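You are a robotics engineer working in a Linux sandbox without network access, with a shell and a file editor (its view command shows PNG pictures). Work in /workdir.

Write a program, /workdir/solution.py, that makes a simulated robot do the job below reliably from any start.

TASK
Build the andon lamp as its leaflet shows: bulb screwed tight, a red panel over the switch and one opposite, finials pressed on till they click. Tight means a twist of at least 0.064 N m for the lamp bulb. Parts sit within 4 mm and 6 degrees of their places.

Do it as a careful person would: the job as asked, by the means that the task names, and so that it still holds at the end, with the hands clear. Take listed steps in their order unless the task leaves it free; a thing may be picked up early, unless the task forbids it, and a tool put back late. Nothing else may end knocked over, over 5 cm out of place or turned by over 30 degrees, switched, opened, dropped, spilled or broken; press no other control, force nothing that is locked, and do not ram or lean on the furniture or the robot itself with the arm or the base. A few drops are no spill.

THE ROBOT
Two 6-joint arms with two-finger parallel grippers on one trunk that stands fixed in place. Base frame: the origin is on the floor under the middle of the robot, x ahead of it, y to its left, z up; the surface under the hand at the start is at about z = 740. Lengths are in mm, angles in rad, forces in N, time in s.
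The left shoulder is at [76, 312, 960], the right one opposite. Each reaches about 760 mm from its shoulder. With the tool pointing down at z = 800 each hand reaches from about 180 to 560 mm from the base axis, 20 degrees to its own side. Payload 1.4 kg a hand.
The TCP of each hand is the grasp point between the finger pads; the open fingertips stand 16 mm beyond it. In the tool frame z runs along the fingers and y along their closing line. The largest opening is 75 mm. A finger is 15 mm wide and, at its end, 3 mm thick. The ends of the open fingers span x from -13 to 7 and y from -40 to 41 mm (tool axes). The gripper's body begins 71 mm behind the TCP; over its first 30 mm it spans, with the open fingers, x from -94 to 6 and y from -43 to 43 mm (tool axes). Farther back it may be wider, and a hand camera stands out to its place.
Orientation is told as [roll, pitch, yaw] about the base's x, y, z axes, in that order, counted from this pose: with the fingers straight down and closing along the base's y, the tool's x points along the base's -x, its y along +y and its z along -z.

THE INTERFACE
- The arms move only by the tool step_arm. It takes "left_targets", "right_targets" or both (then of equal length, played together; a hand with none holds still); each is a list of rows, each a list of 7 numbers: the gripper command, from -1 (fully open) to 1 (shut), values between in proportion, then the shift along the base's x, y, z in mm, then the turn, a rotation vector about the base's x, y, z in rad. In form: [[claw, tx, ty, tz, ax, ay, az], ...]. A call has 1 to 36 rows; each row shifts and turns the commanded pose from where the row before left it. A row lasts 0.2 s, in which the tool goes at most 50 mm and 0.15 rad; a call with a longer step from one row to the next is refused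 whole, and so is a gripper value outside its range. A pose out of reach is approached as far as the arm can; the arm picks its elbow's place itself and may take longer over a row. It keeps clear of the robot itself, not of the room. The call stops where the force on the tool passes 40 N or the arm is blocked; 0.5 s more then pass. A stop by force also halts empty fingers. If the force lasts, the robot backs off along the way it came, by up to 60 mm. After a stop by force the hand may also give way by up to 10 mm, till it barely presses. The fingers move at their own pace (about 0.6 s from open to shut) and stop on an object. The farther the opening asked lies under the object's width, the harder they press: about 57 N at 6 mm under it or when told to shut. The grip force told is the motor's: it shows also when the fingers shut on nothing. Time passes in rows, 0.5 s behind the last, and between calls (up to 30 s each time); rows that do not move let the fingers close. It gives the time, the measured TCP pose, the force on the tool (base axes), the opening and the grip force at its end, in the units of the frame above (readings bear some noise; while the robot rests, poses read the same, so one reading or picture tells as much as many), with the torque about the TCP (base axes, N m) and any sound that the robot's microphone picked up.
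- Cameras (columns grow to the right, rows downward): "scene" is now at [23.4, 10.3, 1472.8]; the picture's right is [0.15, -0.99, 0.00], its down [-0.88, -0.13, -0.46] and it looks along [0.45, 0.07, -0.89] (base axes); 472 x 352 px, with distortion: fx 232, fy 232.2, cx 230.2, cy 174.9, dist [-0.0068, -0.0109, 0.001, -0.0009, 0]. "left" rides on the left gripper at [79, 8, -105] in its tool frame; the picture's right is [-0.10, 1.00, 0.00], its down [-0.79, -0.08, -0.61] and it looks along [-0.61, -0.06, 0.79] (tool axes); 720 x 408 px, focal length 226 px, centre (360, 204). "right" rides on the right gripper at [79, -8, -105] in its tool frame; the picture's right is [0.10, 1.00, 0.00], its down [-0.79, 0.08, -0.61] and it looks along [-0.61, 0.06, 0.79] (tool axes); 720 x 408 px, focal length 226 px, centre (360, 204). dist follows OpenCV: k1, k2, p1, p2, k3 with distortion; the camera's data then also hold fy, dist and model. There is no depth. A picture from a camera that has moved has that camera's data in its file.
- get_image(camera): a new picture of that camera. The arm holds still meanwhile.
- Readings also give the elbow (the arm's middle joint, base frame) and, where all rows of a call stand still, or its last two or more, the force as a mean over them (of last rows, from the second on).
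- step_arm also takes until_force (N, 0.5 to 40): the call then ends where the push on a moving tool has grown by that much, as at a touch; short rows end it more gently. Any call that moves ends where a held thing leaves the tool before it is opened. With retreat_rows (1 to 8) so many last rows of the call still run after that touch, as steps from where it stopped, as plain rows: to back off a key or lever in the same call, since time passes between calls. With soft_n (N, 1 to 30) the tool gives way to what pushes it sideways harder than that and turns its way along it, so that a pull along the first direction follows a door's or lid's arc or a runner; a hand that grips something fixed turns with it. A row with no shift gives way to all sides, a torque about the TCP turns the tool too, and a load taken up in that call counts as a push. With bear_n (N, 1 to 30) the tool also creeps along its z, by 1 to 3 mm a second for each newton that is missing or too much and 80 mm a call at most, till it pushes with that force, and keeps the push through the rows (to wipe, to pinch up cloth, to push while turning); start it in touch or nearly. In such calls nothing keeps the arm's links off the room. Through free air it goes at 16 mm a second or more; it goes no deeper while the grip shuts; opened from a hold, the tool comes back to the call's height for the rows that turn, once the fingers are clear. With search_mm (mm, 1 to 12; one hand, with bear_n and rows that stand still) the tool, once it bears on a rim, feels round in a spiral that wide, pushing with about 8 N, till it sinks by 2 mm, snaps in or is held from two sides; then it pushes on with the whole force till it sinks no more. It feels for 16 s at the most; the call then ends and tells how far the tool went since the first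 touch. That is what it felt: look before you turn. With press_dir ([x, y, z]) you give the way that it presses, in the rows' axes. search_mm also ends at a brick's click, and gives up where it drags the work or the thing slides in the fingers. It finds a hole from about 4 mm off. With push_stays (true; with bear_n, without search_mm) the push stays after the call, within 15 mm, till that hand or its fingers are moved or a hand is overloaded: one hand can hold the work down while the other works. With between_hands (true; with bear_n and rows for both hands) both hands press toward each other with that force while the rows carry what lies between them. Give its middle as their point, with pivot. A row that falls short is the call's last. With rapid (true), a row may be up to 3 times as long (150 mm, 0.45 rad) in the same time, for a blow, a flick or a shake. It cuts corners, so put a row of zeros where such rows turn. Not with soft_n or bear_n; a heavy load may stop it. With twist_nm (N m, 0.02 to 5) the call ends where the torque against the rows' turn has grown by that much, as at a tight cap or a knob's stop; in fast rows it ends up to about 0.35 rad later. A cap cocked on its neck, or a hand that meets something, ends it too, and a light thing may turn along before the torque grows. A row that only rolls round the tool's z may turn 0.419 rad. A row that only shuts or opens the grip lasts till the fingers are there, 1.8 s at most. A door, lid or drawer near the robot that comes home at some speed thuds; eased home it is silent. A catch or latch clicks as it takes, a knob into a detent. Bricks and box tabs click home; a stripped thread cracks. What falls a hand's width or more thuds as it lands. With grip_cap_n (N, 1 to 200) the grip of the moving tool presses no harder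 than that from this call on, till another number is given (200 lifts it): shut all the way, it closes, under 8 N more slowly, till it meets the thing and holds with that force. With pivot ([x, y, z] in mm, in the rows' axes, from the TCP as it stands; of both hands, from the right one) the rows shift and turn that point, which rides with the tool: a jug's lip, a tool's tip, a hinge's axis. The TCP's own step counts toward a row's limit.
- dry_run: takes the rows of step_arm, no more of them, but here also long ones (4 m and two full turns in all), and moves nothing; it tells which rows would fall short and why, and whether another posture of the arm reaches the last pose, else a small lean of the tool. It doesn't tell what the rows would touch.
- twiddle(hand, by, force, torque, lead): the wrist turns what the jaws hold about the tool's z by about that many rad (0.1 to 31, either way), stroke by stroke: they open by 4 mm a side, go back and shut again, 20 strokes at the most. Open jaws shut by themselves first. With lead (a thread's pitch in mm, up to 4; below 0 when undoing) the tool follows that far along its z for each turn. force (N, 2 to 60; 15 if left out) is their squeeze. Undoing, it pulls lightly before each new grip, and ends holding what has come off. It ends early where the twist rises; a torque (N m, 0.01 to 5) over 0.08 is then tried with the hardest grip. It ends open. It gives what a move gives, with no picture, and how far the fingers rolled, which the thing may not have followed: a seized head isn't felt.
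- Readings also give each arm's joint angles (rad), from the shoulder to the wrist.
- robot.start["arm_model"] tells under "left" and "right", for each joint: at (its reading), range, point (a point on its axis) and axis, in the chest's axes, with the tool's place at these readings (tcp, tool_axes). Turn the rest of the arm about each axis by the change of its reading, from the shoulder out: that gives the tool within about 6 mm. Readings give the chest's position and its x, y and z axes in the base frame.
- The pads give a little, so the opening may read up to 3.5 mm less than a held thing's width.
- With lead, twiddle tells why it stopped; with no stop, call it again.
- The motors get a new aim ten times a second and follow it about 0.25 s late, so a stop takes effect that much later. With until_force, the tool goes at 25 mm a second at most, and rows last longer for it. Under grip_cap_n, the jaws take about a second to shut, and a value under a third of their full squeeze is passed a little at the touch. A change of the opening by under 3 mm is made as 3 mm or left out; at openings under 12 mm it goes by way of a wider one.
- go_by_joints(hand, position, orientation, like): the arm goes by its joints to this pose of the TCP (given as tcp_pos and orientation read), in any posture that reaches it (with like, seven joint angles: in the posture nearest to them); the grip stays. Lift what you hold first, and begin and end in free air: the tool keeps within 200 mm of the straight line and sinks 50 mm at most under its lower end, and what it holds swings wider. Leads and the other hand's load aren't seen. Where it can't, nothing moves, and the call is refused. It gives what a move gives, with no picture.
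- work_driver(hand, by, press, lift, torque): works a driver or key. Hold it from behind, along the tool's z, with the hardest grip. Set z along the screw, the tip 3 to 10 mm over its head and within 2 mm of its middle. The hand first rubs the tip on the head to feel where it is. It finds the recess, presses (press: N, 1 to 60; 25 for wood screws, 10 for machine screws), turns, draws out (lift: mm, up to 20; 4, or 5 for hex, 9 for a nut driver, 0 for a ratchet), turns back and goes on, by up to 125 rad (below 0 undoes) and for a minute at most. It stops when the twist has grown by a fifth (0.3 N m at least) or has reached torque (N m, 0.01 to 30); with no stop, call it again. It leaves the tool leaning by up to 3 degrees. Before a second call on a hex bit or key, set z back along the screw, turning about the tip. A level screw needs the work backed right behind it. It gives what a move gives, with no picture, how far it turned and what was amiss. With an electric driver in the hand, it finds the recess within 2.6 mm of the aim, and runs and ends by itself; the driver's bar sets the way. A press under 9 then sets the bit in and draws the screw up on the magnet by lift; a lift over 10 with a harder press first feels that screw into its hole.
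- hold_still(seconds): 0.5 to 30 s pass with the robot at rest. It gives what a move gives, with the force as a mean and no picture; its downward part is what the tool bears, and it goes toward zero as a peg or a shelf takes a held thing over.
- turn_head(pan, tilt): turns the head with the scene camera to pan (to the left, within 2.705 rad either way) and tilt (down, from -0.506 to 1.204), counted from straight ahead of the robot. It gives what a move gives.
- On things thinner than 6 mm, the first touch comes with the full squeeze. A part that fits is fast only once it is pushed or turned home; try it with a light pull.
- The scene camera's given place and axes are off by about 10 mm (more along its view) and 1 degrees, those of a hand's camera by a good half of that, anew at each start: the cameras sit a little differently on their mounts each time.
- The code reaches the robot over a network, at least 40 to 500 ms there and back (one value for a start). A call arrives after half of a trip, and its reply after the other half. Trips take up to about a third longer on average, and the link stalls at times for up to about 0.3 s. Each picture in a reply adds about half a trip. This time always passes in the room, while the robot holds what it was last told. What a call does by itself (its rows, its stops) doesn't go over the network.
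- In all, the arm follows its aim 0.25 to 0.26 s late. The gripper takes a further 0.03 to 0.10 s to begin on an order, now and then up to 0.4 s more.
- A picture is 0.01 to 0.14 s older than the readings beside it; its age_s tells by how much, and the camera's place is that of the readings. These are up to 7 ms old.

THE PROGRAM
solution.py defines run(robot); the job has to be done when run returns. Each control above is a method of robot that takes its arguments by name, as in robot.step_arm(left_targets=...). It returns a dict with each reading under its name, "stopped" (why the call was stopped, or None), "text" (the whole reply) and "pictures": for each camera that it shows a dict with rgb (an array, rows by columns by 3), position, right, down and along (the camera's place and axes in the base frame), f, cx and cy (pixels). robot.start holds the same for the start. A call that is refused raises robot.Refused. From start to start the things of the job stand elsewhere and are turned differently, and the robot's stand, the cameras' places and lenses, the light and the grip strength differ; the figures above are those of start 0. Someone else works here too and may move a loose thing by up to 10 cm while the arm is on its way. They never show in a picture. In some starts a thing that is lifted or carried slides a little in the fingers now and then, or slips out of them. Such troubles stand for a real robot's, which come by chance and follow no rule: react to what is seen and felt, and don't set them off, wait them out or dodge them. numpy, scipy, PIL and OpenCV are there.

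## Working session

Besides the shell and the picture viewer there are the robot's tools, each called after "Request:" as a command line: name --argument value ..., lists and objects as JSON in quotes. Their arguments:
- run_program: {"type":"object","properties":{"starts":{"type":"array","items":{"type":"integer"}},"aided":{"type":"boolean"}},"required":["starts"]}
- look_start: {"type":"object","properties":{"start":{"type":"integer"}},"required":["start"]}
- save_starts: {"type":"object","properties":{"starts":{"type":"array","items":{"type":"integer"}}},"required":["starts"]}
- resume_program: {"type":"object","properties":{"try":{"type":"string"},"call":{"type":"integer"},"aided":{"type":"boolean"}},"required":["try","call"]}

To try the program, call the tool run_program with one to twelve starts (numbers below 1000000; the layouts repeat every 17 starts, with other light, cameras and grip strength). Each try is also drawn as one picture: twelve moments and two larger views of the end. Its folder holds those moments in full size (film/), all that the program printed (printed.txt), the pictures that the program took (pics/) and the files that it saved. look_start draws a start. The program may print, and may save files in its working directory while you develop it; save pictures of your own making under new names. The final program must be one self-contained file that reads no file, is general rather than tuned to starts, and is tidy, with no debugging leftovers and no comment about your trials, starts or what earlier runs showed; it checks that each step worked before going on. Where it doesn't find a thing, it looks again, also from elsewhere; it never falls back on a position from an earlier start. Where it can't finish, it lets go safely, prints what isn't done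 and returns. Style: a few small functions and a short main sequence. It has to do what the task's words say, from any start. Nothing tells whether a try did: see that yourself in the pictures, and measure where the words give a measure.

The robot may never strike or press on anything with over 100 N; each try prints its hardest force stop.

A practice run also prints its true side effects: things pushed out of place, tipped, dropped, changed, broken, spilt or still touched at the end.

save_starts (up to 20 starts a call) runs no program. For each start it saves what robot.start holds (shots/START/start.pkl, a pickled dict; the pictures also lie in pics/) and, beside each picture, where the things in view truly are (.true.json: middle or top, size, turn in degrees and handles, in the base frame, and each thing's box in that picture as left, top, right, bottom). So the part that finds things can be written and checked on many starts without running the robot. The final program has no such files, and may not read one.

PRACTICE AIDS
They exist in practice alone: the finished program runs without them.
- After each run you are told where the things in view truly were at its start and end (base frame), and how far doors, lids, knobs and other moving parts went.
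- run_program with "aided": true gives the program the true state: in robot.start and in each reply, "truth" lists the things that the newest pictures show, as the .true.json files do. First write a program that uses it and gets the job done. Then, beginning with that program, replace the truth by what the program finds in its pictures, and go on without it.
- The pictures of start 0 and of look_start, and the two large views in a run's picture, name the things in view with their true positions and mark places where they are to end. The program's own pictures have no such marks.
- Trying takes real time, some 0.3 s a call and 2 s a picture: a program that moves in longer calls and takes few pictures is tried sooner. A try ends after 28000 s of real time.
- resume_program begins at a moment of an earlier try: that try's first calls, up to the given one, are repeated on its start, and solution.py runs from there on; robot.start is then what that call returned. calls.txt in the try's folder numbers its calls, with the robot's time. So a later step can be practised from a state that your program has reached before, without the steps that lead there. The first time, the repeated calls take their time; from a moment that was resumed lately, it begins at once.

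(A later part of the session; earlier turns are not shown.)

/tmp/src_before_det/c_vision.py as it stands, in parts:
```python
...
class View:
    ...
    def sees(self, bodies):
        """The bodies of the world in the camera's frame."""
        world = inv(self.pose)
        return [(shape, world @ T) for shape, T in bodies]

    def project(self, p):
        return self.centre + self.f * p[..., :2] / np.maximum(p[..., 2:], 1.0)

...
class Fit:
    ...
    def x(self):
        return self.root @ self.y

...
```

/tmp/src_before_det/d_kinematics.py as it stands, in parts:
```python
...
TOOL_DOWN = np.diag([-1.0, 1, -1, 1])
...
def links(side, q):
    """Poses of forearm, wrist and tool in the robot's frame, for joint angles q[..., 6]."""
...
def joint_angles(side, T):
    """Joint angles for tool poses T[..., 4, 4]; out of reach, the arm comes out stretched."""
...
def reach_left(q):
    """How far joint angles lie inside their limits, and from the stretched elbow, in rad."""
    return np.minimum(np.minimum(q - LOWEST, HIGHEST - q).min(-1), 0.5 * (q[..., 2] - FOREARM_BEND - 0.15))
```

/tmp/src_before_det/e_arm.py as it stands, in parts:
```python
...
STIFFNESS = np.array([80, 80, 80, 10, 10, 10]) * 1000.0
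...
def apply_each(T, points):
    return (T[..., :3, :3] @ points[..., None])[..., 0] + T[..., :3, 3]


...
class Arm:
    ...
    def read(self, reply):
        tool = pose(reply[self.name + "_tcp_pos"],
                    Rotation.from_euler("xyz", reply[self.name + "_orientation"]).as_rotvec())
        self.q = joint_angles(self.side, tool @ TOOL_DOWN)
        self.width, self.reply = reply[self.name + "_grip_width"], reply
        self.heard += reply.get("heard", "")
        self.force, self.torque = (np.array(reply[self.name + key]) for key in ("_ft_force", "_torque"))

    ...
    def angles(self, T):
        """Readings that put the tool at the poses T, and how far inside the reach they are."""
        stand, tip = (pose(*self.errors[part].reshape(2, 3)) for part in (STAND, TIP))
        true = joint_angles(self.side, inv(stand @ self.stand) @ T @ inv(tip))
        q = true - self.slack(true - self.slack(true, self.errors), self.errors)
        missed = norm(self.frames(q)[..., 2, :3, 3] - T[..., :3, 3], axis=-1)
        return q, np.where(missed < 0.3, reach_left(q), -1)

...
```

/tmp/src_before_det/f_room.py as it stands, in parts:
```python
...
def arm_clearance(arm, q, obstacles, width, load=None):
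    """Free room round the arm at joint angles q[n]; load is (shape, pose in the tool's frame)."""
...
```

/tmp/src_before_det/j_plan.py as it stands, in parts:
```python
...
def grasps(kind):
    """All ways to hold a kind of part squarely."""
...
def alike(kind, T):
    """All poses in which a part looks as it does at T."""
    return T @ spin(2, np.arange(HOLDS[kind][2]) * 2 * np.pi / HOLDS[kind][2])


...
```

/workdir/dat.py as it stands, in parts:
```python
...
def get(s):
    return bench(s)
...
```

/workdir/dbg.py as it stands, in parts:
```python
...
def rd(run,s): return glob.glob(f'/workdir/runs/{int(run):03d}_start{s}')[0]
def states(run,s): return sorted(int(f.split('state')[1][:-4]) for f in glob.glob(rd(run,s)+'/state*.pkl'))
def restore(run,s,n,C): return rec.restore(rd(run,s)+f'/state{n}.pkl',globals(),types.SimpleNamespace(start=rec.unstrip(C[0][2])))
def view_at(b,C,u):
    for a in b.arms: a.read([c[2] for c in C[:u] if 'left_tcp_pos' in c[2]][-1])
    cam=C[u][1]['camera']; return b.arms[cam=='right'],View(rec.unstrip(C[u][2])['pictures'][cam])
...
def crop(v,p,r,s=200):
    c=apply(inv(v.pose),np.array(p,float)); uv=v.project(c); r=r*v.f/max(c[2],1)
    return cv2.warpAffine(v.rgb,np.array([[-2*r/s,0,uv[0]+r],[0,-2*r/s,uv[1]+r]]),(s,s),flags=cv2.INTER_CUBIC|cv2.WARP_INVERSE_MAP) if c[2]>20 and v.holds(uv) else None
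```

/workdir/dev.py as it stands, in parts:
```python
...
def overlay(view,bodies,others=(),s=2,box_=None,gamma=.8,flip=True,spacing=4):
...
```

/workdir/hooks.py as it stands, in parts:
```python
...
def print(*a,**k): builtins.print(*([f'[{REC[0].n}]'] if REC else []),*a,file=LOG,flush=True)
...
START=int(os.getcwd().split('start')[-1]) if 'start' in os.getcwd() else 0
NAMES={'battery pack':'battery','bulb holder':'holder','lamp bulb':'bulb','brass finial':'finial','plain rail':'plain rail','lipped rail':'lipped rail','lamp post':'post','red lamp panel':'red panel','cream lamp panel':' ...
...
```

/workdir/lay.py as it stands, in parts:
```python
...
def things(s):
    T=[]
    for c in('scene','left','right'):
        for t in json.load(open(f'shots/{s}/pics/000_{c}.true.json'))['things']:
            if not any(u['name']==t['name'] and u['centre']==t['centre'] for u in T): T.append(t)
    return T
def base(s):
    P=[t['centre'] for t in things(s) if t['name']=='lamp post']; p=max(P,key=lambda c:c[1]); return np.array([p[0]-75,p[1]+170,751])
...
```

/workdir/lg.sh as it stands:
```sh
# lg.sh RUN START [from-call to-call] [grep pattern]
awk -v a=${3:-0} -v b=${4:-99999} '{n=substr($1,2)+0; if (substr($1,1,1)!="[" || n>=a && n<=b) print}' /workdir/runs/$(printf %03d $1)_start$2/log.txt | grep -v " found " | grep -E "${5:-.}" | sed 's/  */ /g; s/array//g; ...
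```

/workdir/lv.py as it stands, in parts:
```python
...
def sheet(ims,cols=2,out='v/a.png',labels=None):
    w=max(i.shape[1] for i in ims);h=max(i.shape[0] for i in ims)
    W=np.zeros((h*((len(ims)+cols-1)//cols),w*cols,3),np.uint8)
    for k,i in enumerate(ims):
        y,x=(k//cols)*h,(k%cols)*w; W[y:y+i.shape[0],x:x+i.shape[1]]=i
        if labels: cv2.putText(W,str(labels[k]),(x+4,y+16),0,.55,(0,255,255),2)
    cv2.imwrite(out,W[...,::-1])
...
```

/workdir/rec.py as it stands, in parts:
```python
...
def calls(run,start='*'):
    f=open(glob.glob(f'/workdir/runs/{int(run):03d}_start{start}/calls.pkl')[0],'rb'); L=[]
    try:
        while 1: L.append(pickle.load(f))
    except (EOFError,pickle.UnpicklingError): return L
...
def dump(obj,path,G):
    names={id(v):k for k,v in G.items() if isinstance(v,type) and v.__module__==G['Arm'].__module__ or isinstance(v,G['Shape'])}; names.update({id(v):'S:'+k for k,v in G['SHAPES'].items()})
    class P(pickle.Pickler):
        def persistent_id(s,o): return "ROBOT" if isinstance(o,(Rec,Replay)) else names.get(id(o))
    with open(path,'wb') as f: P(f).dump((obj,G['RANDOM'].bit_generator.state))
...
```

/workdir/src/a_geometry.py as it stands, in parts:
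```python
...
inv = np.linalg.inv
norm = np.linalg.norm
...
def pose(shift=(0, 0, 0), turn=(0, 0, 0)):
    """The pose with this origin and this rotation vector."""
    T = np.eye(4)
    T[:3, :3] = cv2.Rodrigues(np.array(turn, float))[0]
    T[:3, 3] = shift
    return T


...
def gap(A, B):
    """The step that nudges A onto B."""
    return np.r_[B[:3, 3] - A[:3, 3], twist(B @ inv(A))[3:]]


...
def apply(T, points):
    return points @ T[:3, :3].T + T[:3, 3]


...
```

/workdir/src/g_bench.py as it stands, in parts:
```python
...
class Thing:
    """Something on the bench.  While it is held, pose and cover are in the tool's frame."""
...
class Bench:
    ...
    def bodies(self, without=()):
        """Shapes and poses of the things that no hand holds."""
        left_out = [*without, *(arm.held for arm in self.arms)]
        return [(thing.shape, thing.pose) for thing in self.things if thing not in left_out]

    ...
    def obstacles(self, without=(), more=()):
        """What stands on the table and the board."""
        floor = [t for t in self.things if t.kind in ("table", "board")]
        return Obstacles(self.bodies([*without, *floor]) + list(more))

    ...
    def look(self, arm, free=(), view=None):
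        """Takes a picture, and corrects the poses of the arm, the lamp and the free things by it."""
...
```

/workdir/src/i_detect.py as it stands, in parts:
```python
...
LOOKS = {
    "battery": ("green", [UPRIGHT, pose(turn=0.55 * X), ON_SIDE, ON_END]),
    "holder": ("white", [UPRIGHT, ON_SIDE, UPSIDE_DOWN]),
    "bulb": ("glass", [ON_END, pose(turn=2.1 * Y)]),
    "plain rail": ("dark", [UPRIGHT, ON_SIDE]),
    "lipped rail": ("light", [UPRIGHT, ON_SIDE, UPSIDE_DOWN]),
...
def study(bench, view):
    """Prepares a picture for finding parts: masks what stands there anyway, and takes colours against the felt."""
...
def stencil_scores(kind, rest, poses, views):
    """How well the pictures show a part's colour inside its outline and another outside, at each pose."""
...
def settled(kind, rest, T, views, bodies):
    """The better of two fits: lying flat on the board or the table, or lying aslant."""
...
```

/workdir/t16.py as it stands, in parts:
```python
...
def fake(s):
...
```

```bash
cd /workdir; export OMP_NUM_THREADS=1; W=130 ./lg.sh 22 63 504 812 "move|press (2[0-9]|3)|setback|check" | head -70
```

```text
[506] setback: the finial lies otherwise than it seemed
[506] move finial right 3.8 [-137.7 -318.5 9.1] to [19.3 56.5 192.6] None [40 40] 16.0
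[523] press 20 [-4.3 -1.8 -8.4 -10.9 13.5 1.4] [1.6 0.2 17.4] 14.8 
[526] setback: the right arm was stopped: stopped in row 5 (right hand): the arm was blocked; the commanded pose is now the measur
[526] move finial right 5.1 [-0.2 0 13] to [19.7 56.5 192.6] None [180 40] 15.0
[542] setback: the right arm was stopped: stopped in row 5 (right hand): the arm was blocked; the commanded pose is now the measur
[542] move finial right 8.0 [-0.2 0.1 13] to [19.4 54.5 192.6] None [180 40] 15.0
[556] press 20 [-4.8 -1.3 -9.1 -9.5 17.1 4.2] [1.3 1.1 19.1] 14.8 stops so far: 2
[559] setback: the right arm was stopped: stopped in row 5 (right hand): the arm was blocked; the commanded pose is now the measur
[559] move finial right 4.1 [-0.2 0 13] to [-134.3 -181.7 9.1] 0 [180 40] 15.0
[567] move finial left 2.8 [-133.7 -183.7 9.1] to [20.2 55.2 192.6] None [30 30] 16.0
[587] press 20 [-2.5 1.7 -5.9 2.8 10.3 -0.7] [1.8 0.1 19.5] 14.5 stops so far: 3
[588] press 23 [-2.7 2.3 -8 6.5 12.1 0.7] [0.6 1.6 21.9] 14.5 stops so far: 3
[589] press 26 [-2.5 1.9 -9 5 10.1 -1.2] [0.8 0.4 25.2] 14.5 stops so far: 3
[590] press 29 [-4 1.6 -14.9 12.7 24 0.3] [0.7 -0.7 25.9] 14.5 heard: snap | stops so far: 3
[594] check 0.61 0.68 130 [-0 -0.2 0.5 -0 0.1 -0.2] 0.49 68 [-0.5 0.1 -9.5 -38.1 13 0.3] (([0.7, -1.5, 0.4]), -4.0, 0)
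[594] move finial right 6.3 [35.1 -358.9 7.8] to [19.3 -53 192.6] None [2 90] 16.0
[597] setback: the finial lies otherwise than it seemed
[597] move finial right 2.6 [35 -360.1 9.1] to [19.1 -53.6 192.6] None [25 25] 16.0
[618] press 20 [-2.1 -2.9 -7.8 -17.9 5.5 -2.3] [-0.4 0.3 19.3] 14.8 heard: snap | stops so far: 3
[622] check 0.62 0.57 111 [-0.7 -0 0 0.1 -0.2 0] 0.85 105 [-1.2 0.2 -0.4 19.9 -3 -3.6] (([-0.3, 110.2, 0.4]), -4.0, 0)
[622] move finial right 5.8 [149.3 -130.4 -3.2] to [-116.1 -179.2 7.9] 1 [30 30] 16.0
[637] move finial right 3.5 [-108.2 -181 8] to [-89.7 55.4 192.6] None [40 50] 16.0
[656] press 20 [-3.9 -2 -6.5 -6.2 9.4 -0.3] [-1.1 -1.1 18.1] 14.5 stops so far: 3
[657] press 23 [-5.7 -2.5 -9 -12.5 15.9 1.2] [0.6 0.9 22] 14.5 stops so far: 3
[660] setback: the right arm was stopped: stopped in row 5 (right hand): the arm was blocked; the commanded pose is now the measur
[660] move finial right 5.0 [-0.7 -0.1 14.4] to [-90 55.3 192.6] None [180 50] 14.0
[673] press 20 [-4.9 -2.4 -8.5 -11.9 9.7 1.9] [1 0.7 19.1] 14.5 stops so far: 4
[676] setback: the right arm was stopped: stopped in row 5 (right hand): the arm was blocked; the commanded pose is now the measur
[676] move finial right 8.3 [-1.3 -0 16.1] to [-91.3 53.8 192.6] None [180 55] 14.0
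[692] setback: the right arm was stopped: stopped in row 5 (right hand): the arm was blocked; the commanded pose is now the measur
[692] move finial right 4.7 [-1.3 -0 16.2] to [-143.6 -399.6 7.9] 1 [180 35] 14.0
[700] move finial right 3.6 [-143.8 -400.2 7.9] to [-91.2 55.6 192.6] None [45 45] 16.0
[718] press 20 [-5.3 -1.6 -6.3 -8.1 13.8 3.2] [-1 -1.7 18.6] 14.5 stops so far: 6
[721] setback: the right arm was stopped: stopped in row 5 (right hand): the arm was blocked; the commanded pose is now the measur
[721] move finial right 5.0 [-0.9 0 13.4] to [-91.1 55.8 192.6] None [180 45] 14.0
[734] press 20 [-4.9 -1.3 -7.4 -9.3 14 2.7] [-0.8 -1 18.1] 14.5 stops so far: 7
[737] setback: the right arm was stopped: stopped in row 5 (right hand): the arm was blocked; the commanded pose is now the measur
[737] move finial right 7.9 [-0.9 -0 13.4] to [-91.6 55.4 192.6] None [180 45] 14.0
[752] press 20 [-4.7 -2.6 -8.1 -5.8 19.8 5.7] [-1.4 -0.9 18.6] 14.5 stops so far: 8
[755] setback: the right arm was stopped: stopped in row 5 (right hand): the arm was blocked; the commanded pose is now the measur
[755] move finial right 3.4 [-1 -0 13.3] to [-155.5 -163.6 9.1] 0 [180 45] 14.0
[756] setback: the right arm was stopped: stopped in row 22 (right hand): the arm was blocked; the commanded pose is now the measu
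[756] move finial right 3.6 [-1 -0 13.3] to [-119.8 -334.6 9.1] 0 [180 45] 14.0
[764] move finial right 5.3 [-80.7 -309.3 7.8] to [-91.6 54.8 192.6] None [45 45] 16.0
[767] setback: the finial lies otherwise than it seemed
[767] move finial right 5.4 [-74.1 -303.5 4.8] to [-108 -355.3 7.9] 1 [5 5] 16.0
[769] setback: the finial lies otherwise than it seemed
[769] move finial right 2.0 [-78 -311.5 7.7] to [-90.6 54.5 192.6] None [2 20] 16.0
[771] setback: the finial is not where it was
[773] move finial right 5.0 [-78 -316.1 7.9] to [-90.6 54.5 192.6] None [20 70] 16.0
[794] setback: the right arm was stopped: stopped in row 3 (right hand): the force on the tool passed its limit at 40 N (the readi
[794] move finial right 6.8 [-2.7 -0 15.8] to [-90.9 55.5 192.6] None [180 70] 14.0
[806] setback: the right arm was stopped: stopped in row 3 (right hand): the force on the tool passed its limit at 56 N (the readi
[806] move finial right 4.4 [-2.4 -0 15.8] to [-151.5 -388.2 7.9] 1 [180 20] 14.0
[807] setback: the right arm was stopped: stopped in row 27 (right hand): the force on the tool passed its limit at 46 N (the read
[810] setback: the right arm was stopped: stopped in row 4 (right hand): the force on the tool passed its limit at 44 N (the readi
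```

```bash
cd /workdir; export OMP_NUM_THREADS=1; cat > t41.py <<'E'
from dbg import *
import re
np.set_printoptions(precision=2,suppress=True,linewidth=220)
for s in (52,63,65):
    C=rec.calls(22,s); L=open(rd(22,s)+'/log.txt').read().split('\n')
    P={int(m[1]):int(m[2]) for l in L for m in [re.match(r'\[(\d+)\]\s+press (\d+)',l)] if m}
    for n,push in P.items():
        if n+1 in P or push<14: continue
        h='left' if 'left_targets' in C[n][1] else 'right'; side=1 if h=='left' else -1; r=C[n][2]
        T=pose(r[h+'_tcp_pos'],Rotation.from_euler('xyz',r[h+'_orientation']).as_rotvec())@TOOL_DOWN; q=joint_angles(side,T)
        p=apply(inv(T),T[:3,3]+13*T[:3,2]-9*Z); J=np.array([(apply(links(side,q+1e-4*e)[2],p)-apply(T,p))/1e-4 for e in np.eye(6)])
        bl='blocked' in C[n+1][2]['text']; F=push+3*bl; give=J@(-F*Z)/STIFFNESS; A=links(side,q+give)[2]
        print(s,n,h[0],F,'BLOCKED' if bl else 'ok     ','snap'*('snap' in C[n+bl][2]['text']),'give',give,'tcp',norm(gap(T,A)[:3]).round(),norm(gap(T,A)[3:]).round(2),'tilt',round(np.degrees(np.arccos(-T[2,2]))),'reach',reach_left(q+give).round(2), C[n+1][2]['text'].split('\n')[-1][-75:-45] if bl else '')
E
python t41.py
```

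```text
52 517 r 23 BLOCKED snap give [0.02 0.18 0.13 0.46 0.25 0.17] tcp 213.0 0.86 tilt 44 reach 0.38 ight hand): the arm was blocke
52 536 r 26 BLOCKED  give [0.02 0.2  0.15 0.51 0.29 0.2 ] tcp 233.0 0.96 tilt 44 reach 0.34 ight hand): the arm was blocke
52 555 r 23 BLOCKED  give [0.02 0.18 0.13 0.46 0.26 0.17] tcp 213.0 0.86 tilt 44 reach 0.4 ight hand): the arm was blocke
52 586 l 29 BLOCKED  give [0.02 0.18 0.11 0.22 0.2  0.18] tcp 155.0 0.56 tilt 13 reach 0.59 ked (hand on something outside
52 619 l 29 BLOCKED  give [0.02 0.18 0.11 0.23 0.2  0.18] tcp 158.0 0.57 tilt 14 reach 0.58 left hand): the arm was blocke
52 639 l 29 BLOCKED  give [0.02 0.18 0.11 0.23 0.18 0.18] tcp 157.0 0.55 tilt 13 reach 0.57 ked (hand on something outside
52 658 l 29 BLOCKED  give [0.02 0.18 0.11 0.21 0.18 0.18] tcp 150.0 0.53 tilt 12 reach 0.58 ked (hand on something outside
63 523 r 23 BLOCKED  give [0.02 0.18 0.12 0.42 0.26 0.17] tcp 201.0 0.83 tilt 41 reach 0.28 ight hand): the arm was blocke
63 539 r 20 BLOCKED  give [0.02 0.16 0.11 0.41 0.19 0.15] tcp 190.0 0.74 tilt 42 reach 0.39 ight hand): the arm was blocke
63 556 r 23 BLOCKED  give [0.02 0.18 0.13 0.47 0.22 0.17] tcp 213.0 0.84 tilt 42 reach 0.41 ight hand): the arm was blocke
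63 590 l 29 ok      snap give [0.03 0.2  0.14 0.4  0.34 0.21] tcp 188.0 0.88 tilt 32 reach 0.11 
63 618 r 20 ok      snap give [0.02 0.14 0.09 0.25 0.38 0.14] tcp 155.0 0.66 tilt 30 reach 0.06 
63 657 r 26 BLOCKED  give [0.02 0.17 0.14 0.5  0.36 0.19] tcp 222.0 0.97 tilt 51 reach 0.6 ight hand): the arm was blocke
63 673 r 23 BLOCKED  give [0.02 0.15 0.13 0.46 0.32 0.17] tcp 207.0 0.89 tilt 56 reach 0.75 ight hand): the arm was blocke
63 689 r 20 BLOCKED  give [0.02 0.13 0.12 0.47 0.22 0.14] tcp 204.0 0.81 tilt 57 reach 0.82 ight hand): the arm was blocke
63 718 r 23 BLOCKED  give [0.02 0.16 0.13 0.49 0.24 0.17] tcp 209.0 0.86 tilt 47 reach 0.69 ight hand): the arm was blocke
63 734 r 23 BLOCKED  give [0.02 0.16 0.13 0.49 0.24 0.17] tcp 210.0 0.86 tilt 47 reach 0.7 ight hand): the arm was blocke
63 752 r 23 BLOCKED  give [0.02 0.16 0.13 0.49 0.24 0.17] tcp 210.0 0.85 tilt 47 reach 0.7 ight hand): the arm was blocke
65 510 l 26 ok      snap give [0.02 0.17 0.12 0.28 0.27 0.18] tcp 142.0 0.67 tilt 24 reach 0.16 
65 531 r 17 ok      snap give [0.02 0.11 0.08 0.19 0.32 0.12] tcp 123.0 0.54 tilt 27 reach 0.07 
65 553 l 23 ok      snap give [0.02 0.13 0.09 0.16 0.17 0.17] tcp 85.0 0.44 tilt 10 reach 0.19 
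65 575 r 17 ok      snap give [0.02 0.09 0.07 0.15 0.14 0.12] tcp 79.0 0.39 tilt 18 reach 0.25 
```

```bash
cd /workdir; export OMP_NUM_THREADS=1; sed -i 's/q=joint_angles(side,T)$/q=joint_angles(side,T); T=links(side,q)[2]/' t41.py; python t41.py | cut -c1-130 | grep -v "^52 [56][0-9][0-9] l"
```

```text
52 517 r 23 BLOCKED snap give [0.   0.16 0.11 0.29 0.09 0.  ] tcp 169.0 0.57 tilt 44 reach 0.38 ight hand): the arm was blocke
52 536 r 26 BLOCKED  give [0.   0.18 0.12 0.32 0.1  0.01] tcp 187.0 0.63 tilt 44 reach 0.4 ight hand): the arm was blocke
52 555 r 23 BLOCKED  give [0.   0.16 0.11 0.29 0.09 0.  ] tcp 169.0 0.57 tilt 44 reach 0.39 ight hand): the arm was blocke
63 523 r 23 BLOCKED  give [0.   0.16 0.1  0.26 0.1  0.  ] tcp 159.0 0.53 tilt 41 reach 0.3 ight hand): the arm was blocke
63 539 r 20 BLOCKED  give [0.   0.14 0.1  0.26 0.05 0.  ] tcp 151.0 0.5 tilt 42 reach 0.38 ight hand): the arm was blocke
63 556 r 23 BLOCKED  give [0.   0.16 0.11 0.3  0.05 0.  ] tcp 170.0 0.57 tilt 42 reach 0.4 ight hand): the arm was blocke
63 590 l 29 ok      snap give [ 0.    0.18  0.11  0.18  0.12 -0.  ] tcp 143.0 0.49 tilt 32 reach 0.32 
63 618 r 20 ok      snap give [ 0.    0.12  0.08  0.11  0.24 -0.  ] tcp 116.0 0.38 tilt 30 reach 0.2 
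63 657 r 26 BLOCKED  give [0.   0.15 0.12 0.31 0.17 0.01] tcp 169.0 0.61 tilt 51 reach 0.69 ight hand): the arm was blocke
63 673 r 23 BLOCKED  give [0.   0.13 0.11 0.3  0.16 0.01] tcp 158.0 0.57 tilt 56 reach 0.74 ight hand): the arm was blocke
63 689 r 20 BLOCKED  give [0.   0.12 0.1  0.33 0.08 0.  ] tcp 161.0 0.56 tilt 57 reach 0.82 ight hand): the arm was blocke
63 718 r 23 BLOCKED  give [0.   0.14 0.11 0.32 0.08 0.  ] tcp 163.0 0.57 tilt 47 reach 0.71 ight hand): the arm was blocke
63 734 r 23 BLOCKED  give [0.   0.14 0.11 0.32 0.08 0.  ] tcp 164.0 0.58 tilt 47 reach 0.72 ight hand): the arm was blocke
63 752 r 23 BLOCKED  give [0.   0.13 0.11 0.32 0.08 0.  ] tcp 163.0 0.57 tilt 47 reach 0.72 ight hand): the arm was blocke
65 510 l 26 ok      snap give [ 0.    0.15  0.09  0.09  0.08 -0.01] tcp 102.0 0.33 tilt 24 reach 0.35 
65 531 r 17 ok      snap give [0.   0.1  0.06 0.07 0.2  0.  ] tcp 89.0 0.3 tilt 27 reach 0.19 
65 553 l 23 ok      snap give [ 0.    0.1   0.07 -0.01 -0.   -0.  ] tcp 57.0 0.16 tilt 10 reach 0.36 
65 575 r 17 ok      snap give [ 0.    0.08  0.06  0.03  0.02 -0.  ] tcp 49.0 0.17 tilt 18 reach 0.38 
```

```bash
cd /workdir; export OMP_NUM_THREADS=1; cat t16.py | head -30; cat > t42.py <<'E'
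from t16 import *
def give(arm,q,F=30):
    T=links(arm.side,q[:,None]+1e-4*np.eye(7,6,-1))[2]; p=apply_each(T,np.array([0,0,13.]))
    g=-(p[:,1:,2]-p[:,:1,2])/1e-4*F/STIFFNESS; A=links(arm.side,q+g)[2]
    return norm((A-T[:,0])[:,:3,3],axis=1),Rotation.from_matrix((A@inv(T[:,0]))[:,:3,:3]).magnitude(),reach_left(q+g)
for s in (5,14,1,0,4,10):
    b=fake(s); b.base.pose=pose(-40*X*(lay.base(s)[0]>450)); o=f'{s} {lay.base(s)[:2]} '
    for seat in b.seats[:-4]:
        p=Thing(seat.kind,seat.pose); p.seated=True; seat.part=p; b.things.append(p)
    for seat in b.seats[-4:]:
        H=grasps('finial'); H=H[H['width']<17]; best=[]
        for arm in b.arms:
            tool=(alike('finial',seat.pose)[:1,None]@H['tool']).reshape(-1,4,4); q,r=arm.angles(tool); ok=(r>.03)&(tool[:,2,2]<0)
            if not ok.any(): continue
            q,tool=q[ok],tool[ok]; ok=arm_clearance(arm,q,b.obstacles(),29)>1; q,tool=q[ok],tool[ok]
            d,a,r=give(arm,q); use=np.maximum(d/145,a/.49)+(r<-.05)*9; i=use.argmin(); best.append((30/use[i],arm.name[0],np.degrees(np.arccos(-tool[i,2,2])),(use<1).sum()))
        o+=' | '+' '.join('%s%.0fN t%.0f n%d'%(x[1],x[0],x[2],x[3]) for x in best)
    print(o)
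E
python t42.py
```

```text
from dat import *
def fake(s):
    st=pickle.load(open(f'shots/{s}/start.pkl','rb')); b=Bench(types.SimpleNamespace(start=st)); v=View(st['pictures']['scene']); O=pose(-lay.base(s))
    for a in b.arms: a.stand=O; a.q=a.aim=PARKED
    if not b.find_board(v): v.pose=O@v.told
    for a in b.arms: a.stand=O; a.errors[9]=float(os.environ.get('J4',0))
    b.find_leaflet(v)
    for t in [t for t in lay.things(s) if 'finial' not in t['name']]+pickle.load(open('/workdir/finials.pkl','rb'))[s]:
        k=NAMES[t['name']]
        if k=='post' or 'panel' in k: continue
        T=pose(np.array(t['centre'])-lay.base(s),np.radians(t['yaw'])*Z)
        if t['tilt']>60: T=T@pose(turn=np.radians(t['tilt'])*(X if 'rail' in k else Y))
        elif t['tilt']>25: T=T@pose(turn=-np.radians(t['tilt'])*X*np.sign(np.sin(np.radians(t['yaw'])))*-1)
        else: T=raised(T,max(0,-Obstacles([(SHAPES[k],np.eye(4)) for k in ("table","board")]).clearance(SHAPES[k],T[None],4)[0]))
        b.things.append(Thing(k,T)); b.things[-1].rest=0
    return b
if __name__=='__main__':
  for s in map(int,sys.argv[1:]):
    b=fake(s); o=''; t0=time.time()
    for seat in lamp_seats(b.base)[:-3]:
        parts=[t for t in b.things if t.kind==seat.kind and not t.seated]
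        opts=[first_holds(b,p) for p in parts[:2]]
        pl,p=min([(seat.best_move(b,p,op),p) for p,op in zip(parts,opts)],key=lambda a:a[0].cost)
        if np.isfinite(pl.cost):
            g=pl.hold['tool']; tl=lambda T:round(np.degrees(np.arccos(-(T@g)[2,2].clip(-1,1))))
            if pl.cost>8 or len(sys.argv)<3: o+=f' {p.kind[:3]}:{pl.arm.name[0]}{pl.cost:.0f}({tl(p.pose)},{tl(pl.goal)})'
        else: o+=f" {p.kind[:3].upper()}:--{''.join(a.name[0] for op in opts for a,_ in op)}"
        p.pose=seat.local; p.seated=True; seat.part=p
    print(s,lay.base(s)[:2],'%.0fs'%(time.time()-t0),o,flush=True)
5 [440. -50.]  | l32N t30 n6 r30N t25 n2 | l21N t45 n0 r42N t15 n90 | l51N t5 n250 r48N t5 n208 | l33N t20 n16 r62N t5 n375
14 [440.   0.]  | l37N t20 n49 r25N t30 n0 | l25N t30 n0 r37N t20 n49 | l56N t5 n321 r41N t15 n102 | l41N t15 n102 r56N t5 n321
1 [490.   0.]  | l36N t20 n30 r24N t30 n0 | l24N t30 n0 r36N t20 n30 | l55N t5 n306 r41N t15 n89 | l41N t15 n89 r55N t5 n306
0 [440.  50.]  | l42N t15 n90 r21N t45 n0 | l30N t25 n2 r32N t30 n6 | l62N t5 n375 r33N t20 n16 | l48N t5 n208 r51N t5 n250
4 [440. 150.]  | l48N t5 n211 r15N t55 n0 | l41N t15 n88 r22N t55 n0 | l73N t5 n438 r21N t50 n0 | l61N t5 n355 r35N t20 n31Traceback (most recent call last):
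  File "/workdir/t42.py", line 16, in <module>
    d,a,r=give(arm,q); use=np.maximum(d/145,a/.49)+(r<-.05)*9; i=use.argmin(); best.append((30/use[i],arm.name[0],np.degrees(np.arccos(-tool[i,2,2])),(use<1).sum()))
                                                                 ~~~~~~~~~~^^
ValueError: attempt to get argmin of an empty sequence
```

```bash
cd /workdir; export OMP_NUM_THREADS=1; W=190 ./lg.sh 22 55 40 104; echo; W=190 ./lg.sh 22 56 150 176
```

```text
[41] seen 0.71 0.88 0.57 0 True [0.4 2.6 -0 0.1 0.1 6.9]
[41] == battery [0 0] call 41 t=140 cpu=80
[41] move battery left 6.8 [-130.2 52.2 8.2] to [-0.1 -0.2 31.3] None [10 10] 30.0
[43] seen 0.68 0.48 0.26 3 False [-2.1 19.5 20 1511.2 280.6 121.2]
[43] setback: the battery lies otherwise than it seemed
[43] move battery left 9.8 [-132.3 71.8 28.1] to [-67.7 -215 8.1] 0 [44 45] 30.0
[45] unseen 0.73 (np.float64(0.36), np.float64(0.21), ([-125.7, 35.5, 22.6])) [-132.3 71.8 28.1] (([2.3, -19.8, -20.1]), -76.0, 0)
[45] setback: the battery is not where it was
[47] move battery left 6.7 [-130.1 51.8 8.1] to [-0.2 0.1 31.3] None [10 10] 30.0
[49] unseen 0.69 (np.float64(0.43), np.float64(0.25), ([-130.8, 51.8, 8.4])) [-130.1 51.8 8.1] (([0.1, 0.2, -0.1]), -76.0, 0)
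[49] setback: the battery is not where it was
[51] move battery left 6.8 [-129.6 51.6 8.1] to [-0.2 0.1 31.3] None [10 10] 30.0
[53] seen 0.69 0.51 0.28 0 True [-0.9 0.7 0 -0.2 0.2 -7.5]
[54] at grasp [-0.4 0.2 0.3 3.1 1.2 -2.1] [-1 0.1 -0.1] (([0.5, -0.3, -0.1]), -76.0, 0)
[55] shut 29.2 30.0 56.5 [0.1 0.4 0.4 1.8 -1.1 -3.4] [0.7 -0.4 -0.3]
[58] grasp 0.68 0.76 219 [-0.1 0.2 -0.4 1.7 -2.7 -0.2] [0.4 0.4 -1.5 10.2 -12.3 -2.6]
[58] over 0.65 [-0.6 -0.1 1.9 3.4 -2.6 -0.1] lamp [-0.3 0.2 0.4] seat [0 0] [] (([0.7, -0.3, 1.1]), -90.0, 0)
[59] near [0.4 -0.5 -2 1.5 4.5 4.1] [-1 1 0]
[60] in [-0.4 -0.7 -7.8 -15.1 1.4 -3.2] [2.4 -0.9 -0.5] [4 4 2]
[64] check 0.66 0.85 42 [-0.3 -0 -0 -0 -0.4 2.1] 0.02 132 [-0.3 -0.1 8.8 -14.3 -10.9 7.9] (([0.9, -0 , -1.3]), -90.0, 0)
[64] == holder [0 0] call 64 t=215 cpu=102
[64] move holder left 1.2 [-176.1 -25.5 15.1] to [-0.9 0 45.2] None [0 0] 26.0
[66] seen 0.72 0.7 0.51 0 False [-0.8 -0.5 2.3 2.5 -12.7 0.7]
[68] at grasp [-0.5 0.7 -0.1 0 -1.6 2.2] [-0.4 -0.3 0.3] (([0.9, -0.1, -2.5]), -44.0, 0)
[69] shut 25.4 26.5 56.3 [-0.5 0.5 -0.1 0 -1.7 2.2] [-0.2 1 0.2]
[72] grasp 0.66 0.68 592 [-0.4 0.2 0.4 -2.5 -1 -2.9] [-0.5 0.3 0.6 -4.2 -4.2 -5]
[72] over 0.66 [-0.2 2.1 2.1 1.2 -2.1 2.7] lamp [-0.9 -0.1 0.4] seat [0 0] [] (([0.7, -0.8, -1.7]), -90.0, 1)
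[73] near [0.2 0.7 0.4 2.5 0.7 -2.4] [1 -1 0]
[74] in [0.7 -0.2 -4.4 -6 -2.9 2.3] [1.2 -0.5 4] [-2 -9 -2]
[75] down [0.4 -0.4 1.4 -3.2 -7.1 4.4] 0.5 [1.3 0.1 0.4] [0 0 -1] 
[76] down [0.5 -0.3 0.8 -2.6 -3.6 4.3] 5.5 [1.3 -0.7 5.6] [-9 -14 -3] 
[80] check 0.63 0.57 416 [1 0.1 0.5 -0.9 -2.7 0.7] 0.7 371 [0.8 0.3 1.3 -24.8 -22.5 4.9] (([0.8, 0 , -0.2]), -90.0, 0)
[80] == bulb [0 0] call 80 t=261 cpu=109
[80] move bulb left 2.8 [-163.4 -288.4 16] to [-0.8 -0 78.7] None [45 45] 32.0
[82] seen 0.46 0.59 0.28 0 False [-8.1 -13.4 -2.5 -150.3 112.9 45.4]
[82] setback: the bulb lies otherwise than it seemed
[82] move bulb left 3.5 [-171.5 -301.8 13.5] to [-0.8 -0 78.7] None [46 55] 32.0
[84] seen 0.43 0.52 0.24 0 False [1.1 0.4 0.4 -4.2 8.3 23.2]
[85] at grasp [0.7 0.2 -0.1 -1 -0.7 1.3] [0.1 0.6 0] (([9.4, 11.5, 2]), -41.0, 90)
[86] shut 31.1 32.0 12.2 [0.9 -0.1 0.3 -0.9 -0.6 -0.8] [-0.1 -0.3 0.3]
[89] grasp 0.25 0.3 336 [0.5 0.1 0.2 0.9 -1.1 1.2] [1.9 -0.3 -5.7 -2.4 -152.6 -5]
[89] over 0.67 [1.6 1.7 0.8 -2.6 -11.2 10.8] lamp [-0.7 0.1 1] seat [0 0] [] (([-2.7, -3.4, 13.8]), -125.0, 10)
[90] near [-0.1 -0.7 0.6 6.3 3.9 -0.9] [-1 1 0]
[91] in [-4.5 1.2 -13.4 -18 40.7 1.9] [-0.9 1.2 0.1] [6 0 -1]
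[95] check 0.66 0.06 276 [-0 -0 -0 0 -0 -0.1] 0.05 289 [-6.5 2.5 0.3 -77.2 -1.1 4.3] (([-52.6, -30.3, -26.7]), -136.0, 90)
[95] strokes left 2.356194490192345 -1.0
[100] stroke False [1.9 -1.4 1.6 -3.7 -5.4 -2.1] 0.0 [-1.2 0.6 -0.5] [-1 1 -1] 
[102] setback: the fingers missed the bulb
[102] strokes left 2.356194490192345 -1.0

[150] seen 0.71 0.69 0.33 0 True [-1.6 -22.7 0 -0 0 -3105.3]
[150] move bulb left 2.7 [-142.8 -226.5 16.2] to [-0.3 -0.3 78.7] None [45 45] 32.0
[154] seen 0.67 0.53 0.24 0 True [-0.1 -0.6 0 -0 0 -51.2]
[156] at grasp [0.1 -1 4.1 -7.5 0.9 -1.7] [-0.8 0.2 -0.6] (([-4 , 22.1, -0.2]), -170.0, 90)
[158] shut 31.0 32.0 15.0 [-1 0.6 -2.7 4.5 -0.1 -2.4] [-0.6 0.8 0.6]
[161] grasp 0.66 0.42 235 [1.9 -0.1 0.2 -0.3 -4.8 -0.9] [0.7 -0.4 0.6 -8.8 -71.7 -13.4]
[161] over 0.61 [0.8 -1.8 0.9 -6 -14.6 0.9] lamp [-0.2 -0.3 0.3] seat [0 0] [] (([0 , 0.5, 20.9]), 155.0, 179)
[163] near [0.5 0.1 0.9 -2.6 -3.4 0.6] [-1 1 0]
[164] in [-6 1.3 -18.2 -0 51.2 -0.5] [-4.3 6.7 0] [-1 0 0]
[168] check 0.59 0.02 269 [0 -0 -0 0 0 0] 0.32 143 [-12.8 -1.1 -7.1 55.1 -156.5 7.5] (([189.4, 73.2, -73.7]), 80.0, 90)
[168] strokes right 2.356194490192345 -1.0
[173] stroke False [1 -0.3 1.3 -2.1 -8.5 -4.6] 0.0 [-0.5 -1.4 -1] [4 -2 -1] 
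[175] setback: the fingers missed the bulb
[175] strokes right 2.356194490192345 -1.0
```

```bash
cd /workdir; export OMP_NUM_THREADS=1; cat > t43.py <<'E'
"""crops round points: t43.py RUN  START:CALL:x,y,z[:r] ..."""
from dbg import *
ims=[];L=[]; run=sys.argv[1]; cache={}
for a in sys.argv[2:]:
    s,u,P,*r=a.split(':'); u=int(u); P=np.array(eval(P),float)
    if s not in cache: cache={s:rec.calls(run,s)}
    C=cache[s]; n=max([k for k in states(run,s) if k<=u]+[states(run,s)[0]]); b,_=restore(run,s,n,C)
    while C[u][0]!='get_image': u-=1
    arm,v=view_at(b,C,u); b.look(arm,view=v); im=crop(v,P,float(r[0]) if r else 60,240)
    ims.append(im if im is not None else np.zeros((240,240,3),np.uint8)); L.append(f'{s}:{u}')
sheet(ims,5,labels=L)
E
python t43.py 22 55:43:-130,52,8 55:45:-130,52,8 55:49:-130,52,8 55:82:-164,-288,16 55:84:-164,-288,16 55:89:0,0,110 56:150:-145,-205,16 56:154:-145,-205,16 56:161:0,0,110 57:71:-100,-238,15:90
```

```text
(no output)
```

View /workdir/v/a.png

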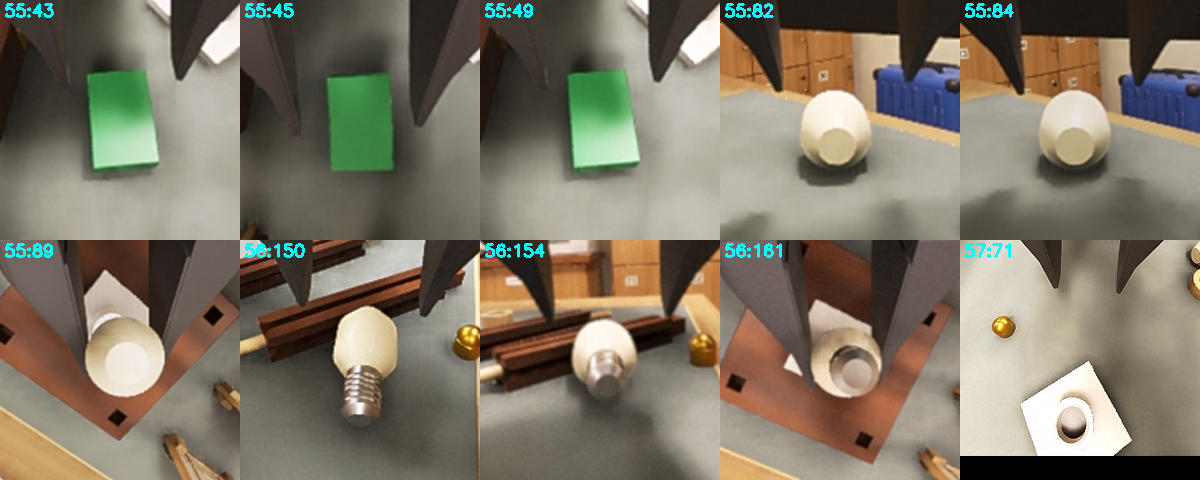

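```bash
cd /workdir; export OMP_NUM_THREADS=1; cat > t44.py <<'E'
"""fit at a given pose: t44.py RUN START:CALL:kind:x,y,z:yawdeg:rest ..."""
from dbg import *
ims=[];L=[]; run=sys.argv[1]
for a in sys.argv[2:]:
    s,u,kind,P,yaw,rest=a.split(':'); u=int(u); P=np.array(eval(P),float); rest=int(rest)
    C=rec.calls(run,s); n=max([k for k in states(run,s) if k<=u]+[states(run,s)[0]]); b,_=restore(run,s,n,C)
    b.things=[t for t in b.things if t.kind!=kind or t.seated]
    while C[u][0]!='get_image': u-=1
    arm,v=view_at(b,C,u); b.look(arm,view=v); study(b,v); v.depth=v.open
    T=pose(P,np.radians(float(yaw))*Z)@LOOKS[kind][1][rest]; f=settled(kind,rest,T,[v],b.bodies())
    print(a,f.pose[:3,3],round(f.share,2),round(f.merit,2),round(f.length),f.flat,stencil_scores(kind,rest,f.pose[None],[v]))
    uv=(v.size-v.project(apply(inv(v.pose),P))).astype(int); r=60
    ims.append(overlay(v,v.sees([(f.shape,f.pose)]),v.sees(b.bodies())+v.others,s=3,spacing=3,box_=(max(uv[0]-r,0),max(uv[1]-r,0),uv[0]+r,uv[1]+r)))
sheet(ims,4)
E
python t44.py 22 55:43:battery:-130,52,8:-76:0 55:45:battery:-130,52,8:-76:0 56:150:bulb:-142,-204,16:-90:0  56:150:bulb:-142,-204,16:90:0; W=190 ./lg.sh 22 56 136 150
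```

```text
55:43:battery:-130,52,8:-76:0 [-128.27   52.74    8.11] 0.45 0.25 219 True [0.27]
55:45:battery:-130,52,8:-76:0 [-131.15   51.05    8.49] 0.25 0.16 201 False [0.4]
56:150:bulb:-142,-204,16:-90:0 [-143.84 -205.77   16.16] 0.39 0.2 198 True [0.22]
56:150:bulb:-142,-204,16:90:0 [-145.26 -213.99   25.98] 0.39 0.18 121 False [0.19]
[137] seen 0.68 0.63 0.22 0 True [0.1 -1.8 0.2 1.5 -0.1 70.3]
[139] at grasp [-0.4 -1.5 0.5 1.3 -2.5 0.6] [5.1 -1.4 -0.7] (([1.4, 2.3, -0.2]), -4.0, 90)
[141] shut 31.4 32.0 14.2 [0 0.2 0.1 0.7 0.3 -3.7] [-1.5 0.4 0]
[145] grasp 0.28 0.24 316 [0.1 -0.2 0.2 0.6 -6.1 2.3] [0.6 0.1 7.2 3.2 115.2 -1.1]
[150] seen 0.71 0.69 0.33 0 True [-1.6 -22.7 0 -0 0 -3105.3]
[150] move bulb left 2.7 [-142.8 -226.5 16.2] to [-0.3 -0.3 78.7] None [45 45] 32.0
```

View /workdir/v/a.png

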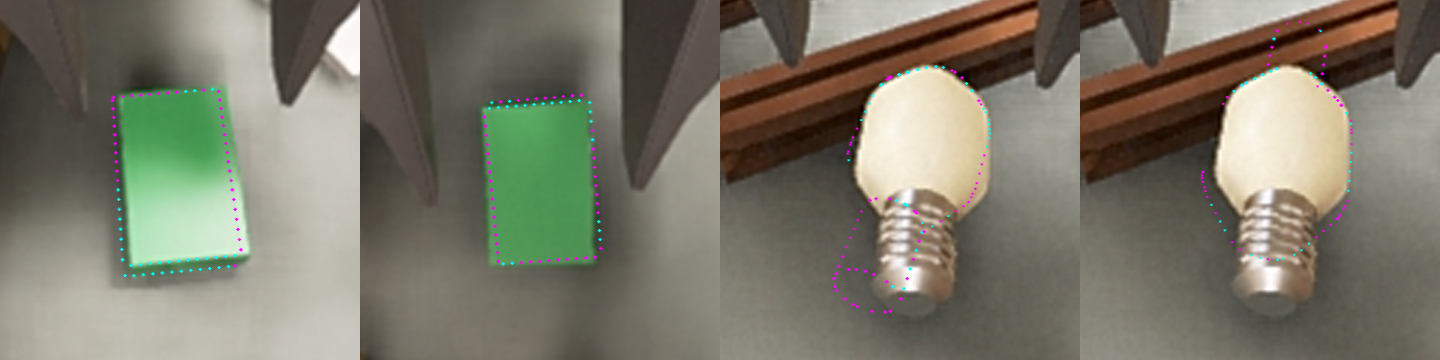

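```bash
cd /workdir; export OMP_NUM_THREADS=1; mkdir -p close; cat > t45.py <<'E'
"""builds close/RUN_START.pkl: list of (call, kind, logged place, truth or None, bench, view) for every inspection"""
from dbg import *
import re
run=int(sys.argv[1])
for s in sys.argv[2:]:
    C=rec.calls(run,s); L=open(rd(run,s)+'/log.txt').read().split('\n'); items={}; mv=None
    for l in L:
        m=re.match(r'\[(\d+)\]\s+move (.*?) (left|right) \S+ \[(.*?)\] to \[(.*?)\] (\S+)',l)
        if m: mv=[m[2],np.array(m[4].split(),float),np.array(m[5].split(),float)]; down=False
        if re.match(r'\[(\d+)\]\s+shut',l) and mv: mv[1]=mv[2]
        m=re.match(r'\[(\d+)\]\s+(un)?seen',l)
        if m and mv: items[int(m[1])]=(mv[0],mv[1].copy())
    S=states(run,s); out=[]; cur=None
    for u in range(S[0],max(items,default=0)+1):
        if u-1 in S or cur is None:
            cur=max(k for k in S if k<u or k==S[0]); nxt=min([k for k in S if k>cur]+[1e9]); need=[k for k in items if cur<k<=nxt]
            if need: b,_=restore(run,s,cur,C); b.views=[]
        if not need or u>max(need) or u==cur: continue
        if C[u][0]=='get_image' and C[u][1]['camera']!='scene':
            a,v=view_at(b,C,u)
            if u not in items and a.width<33 and abs(a.width-15)>.6: continue
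            b.look(a,view=v)
            if u in items:
                kind,P=items[u]; T=[(np.array(t['centre'])-lay.base(int(s)%17),t['yaw'],t['tilt']) for t in C[u][2].get('truth') or [] if NAMES.get(t['name'])==kind]
                T=min(T,key=lambda t:norm(t[0]-P),default=None); T=T if T and norm(T[0]-P)<(45 if kind in('finial','post') or 'rail' in kind else 110) else None
                bb=copy.copy(b); bb.things=[copy.copy(t) for t in b.things]; bb.arms=[copy.copy(a) for a in b.arms]; v.blurred={}
                same=[t for t in bb.things if t.kind==kind and not t.seated]; old=min(same,key=lambda t:norm(t.pose[:3,3]-P),default=None)
                if old and (norm(old.pose[:3,3]-P)<45 or kind in('battery','holder','bulb')): bb.things.remove(old)
                else: old=None
                out.append((u,kind,P,T,bb,v,old))
    for o in out:
        o[4].robot=None
        for a in o[4].arms: a.robot=None; a.reply=None
    rec.dump(out,f'close/{run}_{s}.pkl',globals()); print(s,len(out),flush=True)
E
sed -i 's/^from dbg import \*/from dbg import *\nimport copy/' t45.py; (python t45.py 22 52 53 55 56 57 58 & python t45.py 22 60 63 64 65; python t45.py 21 22 27; wait) 2>&1 | tail -20; du -sh close
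```

```text
60 4
52 17
63 33
53 26
55 9
56 7
57 4
58 5
64 7
65 18
22 2
27 5
226M	close
```

```bash
cd /workdir; export OMP_NUM_THREADS=1
cat > cset.py <<'E'
from dbg import *
def cases(kinds=None):
    for f in sorted(glob.glob('close/*.pkl')):
        for u,kind,P,T,b,v,old in rec.restore(f,globals(),None):
            if not kinds or kind[:3] in kinds: yield f[9:-4]+':'+str(u),kind,P,T,b,v,old
E
cat > t47.py <<'E'
from cset import *
ims=[];L=[]
for name,kind,P,T,b,v,old in cases(['fin']):
    P=T[0] if T else P; im=crop(v,P,16,120)
    if im is not None: ims.append(im); L.append(name+(' t%d'%T[2] if T else ''))
sheet(ims,11,labels=L)
E
python t47.py
```

```text
(no output)
```

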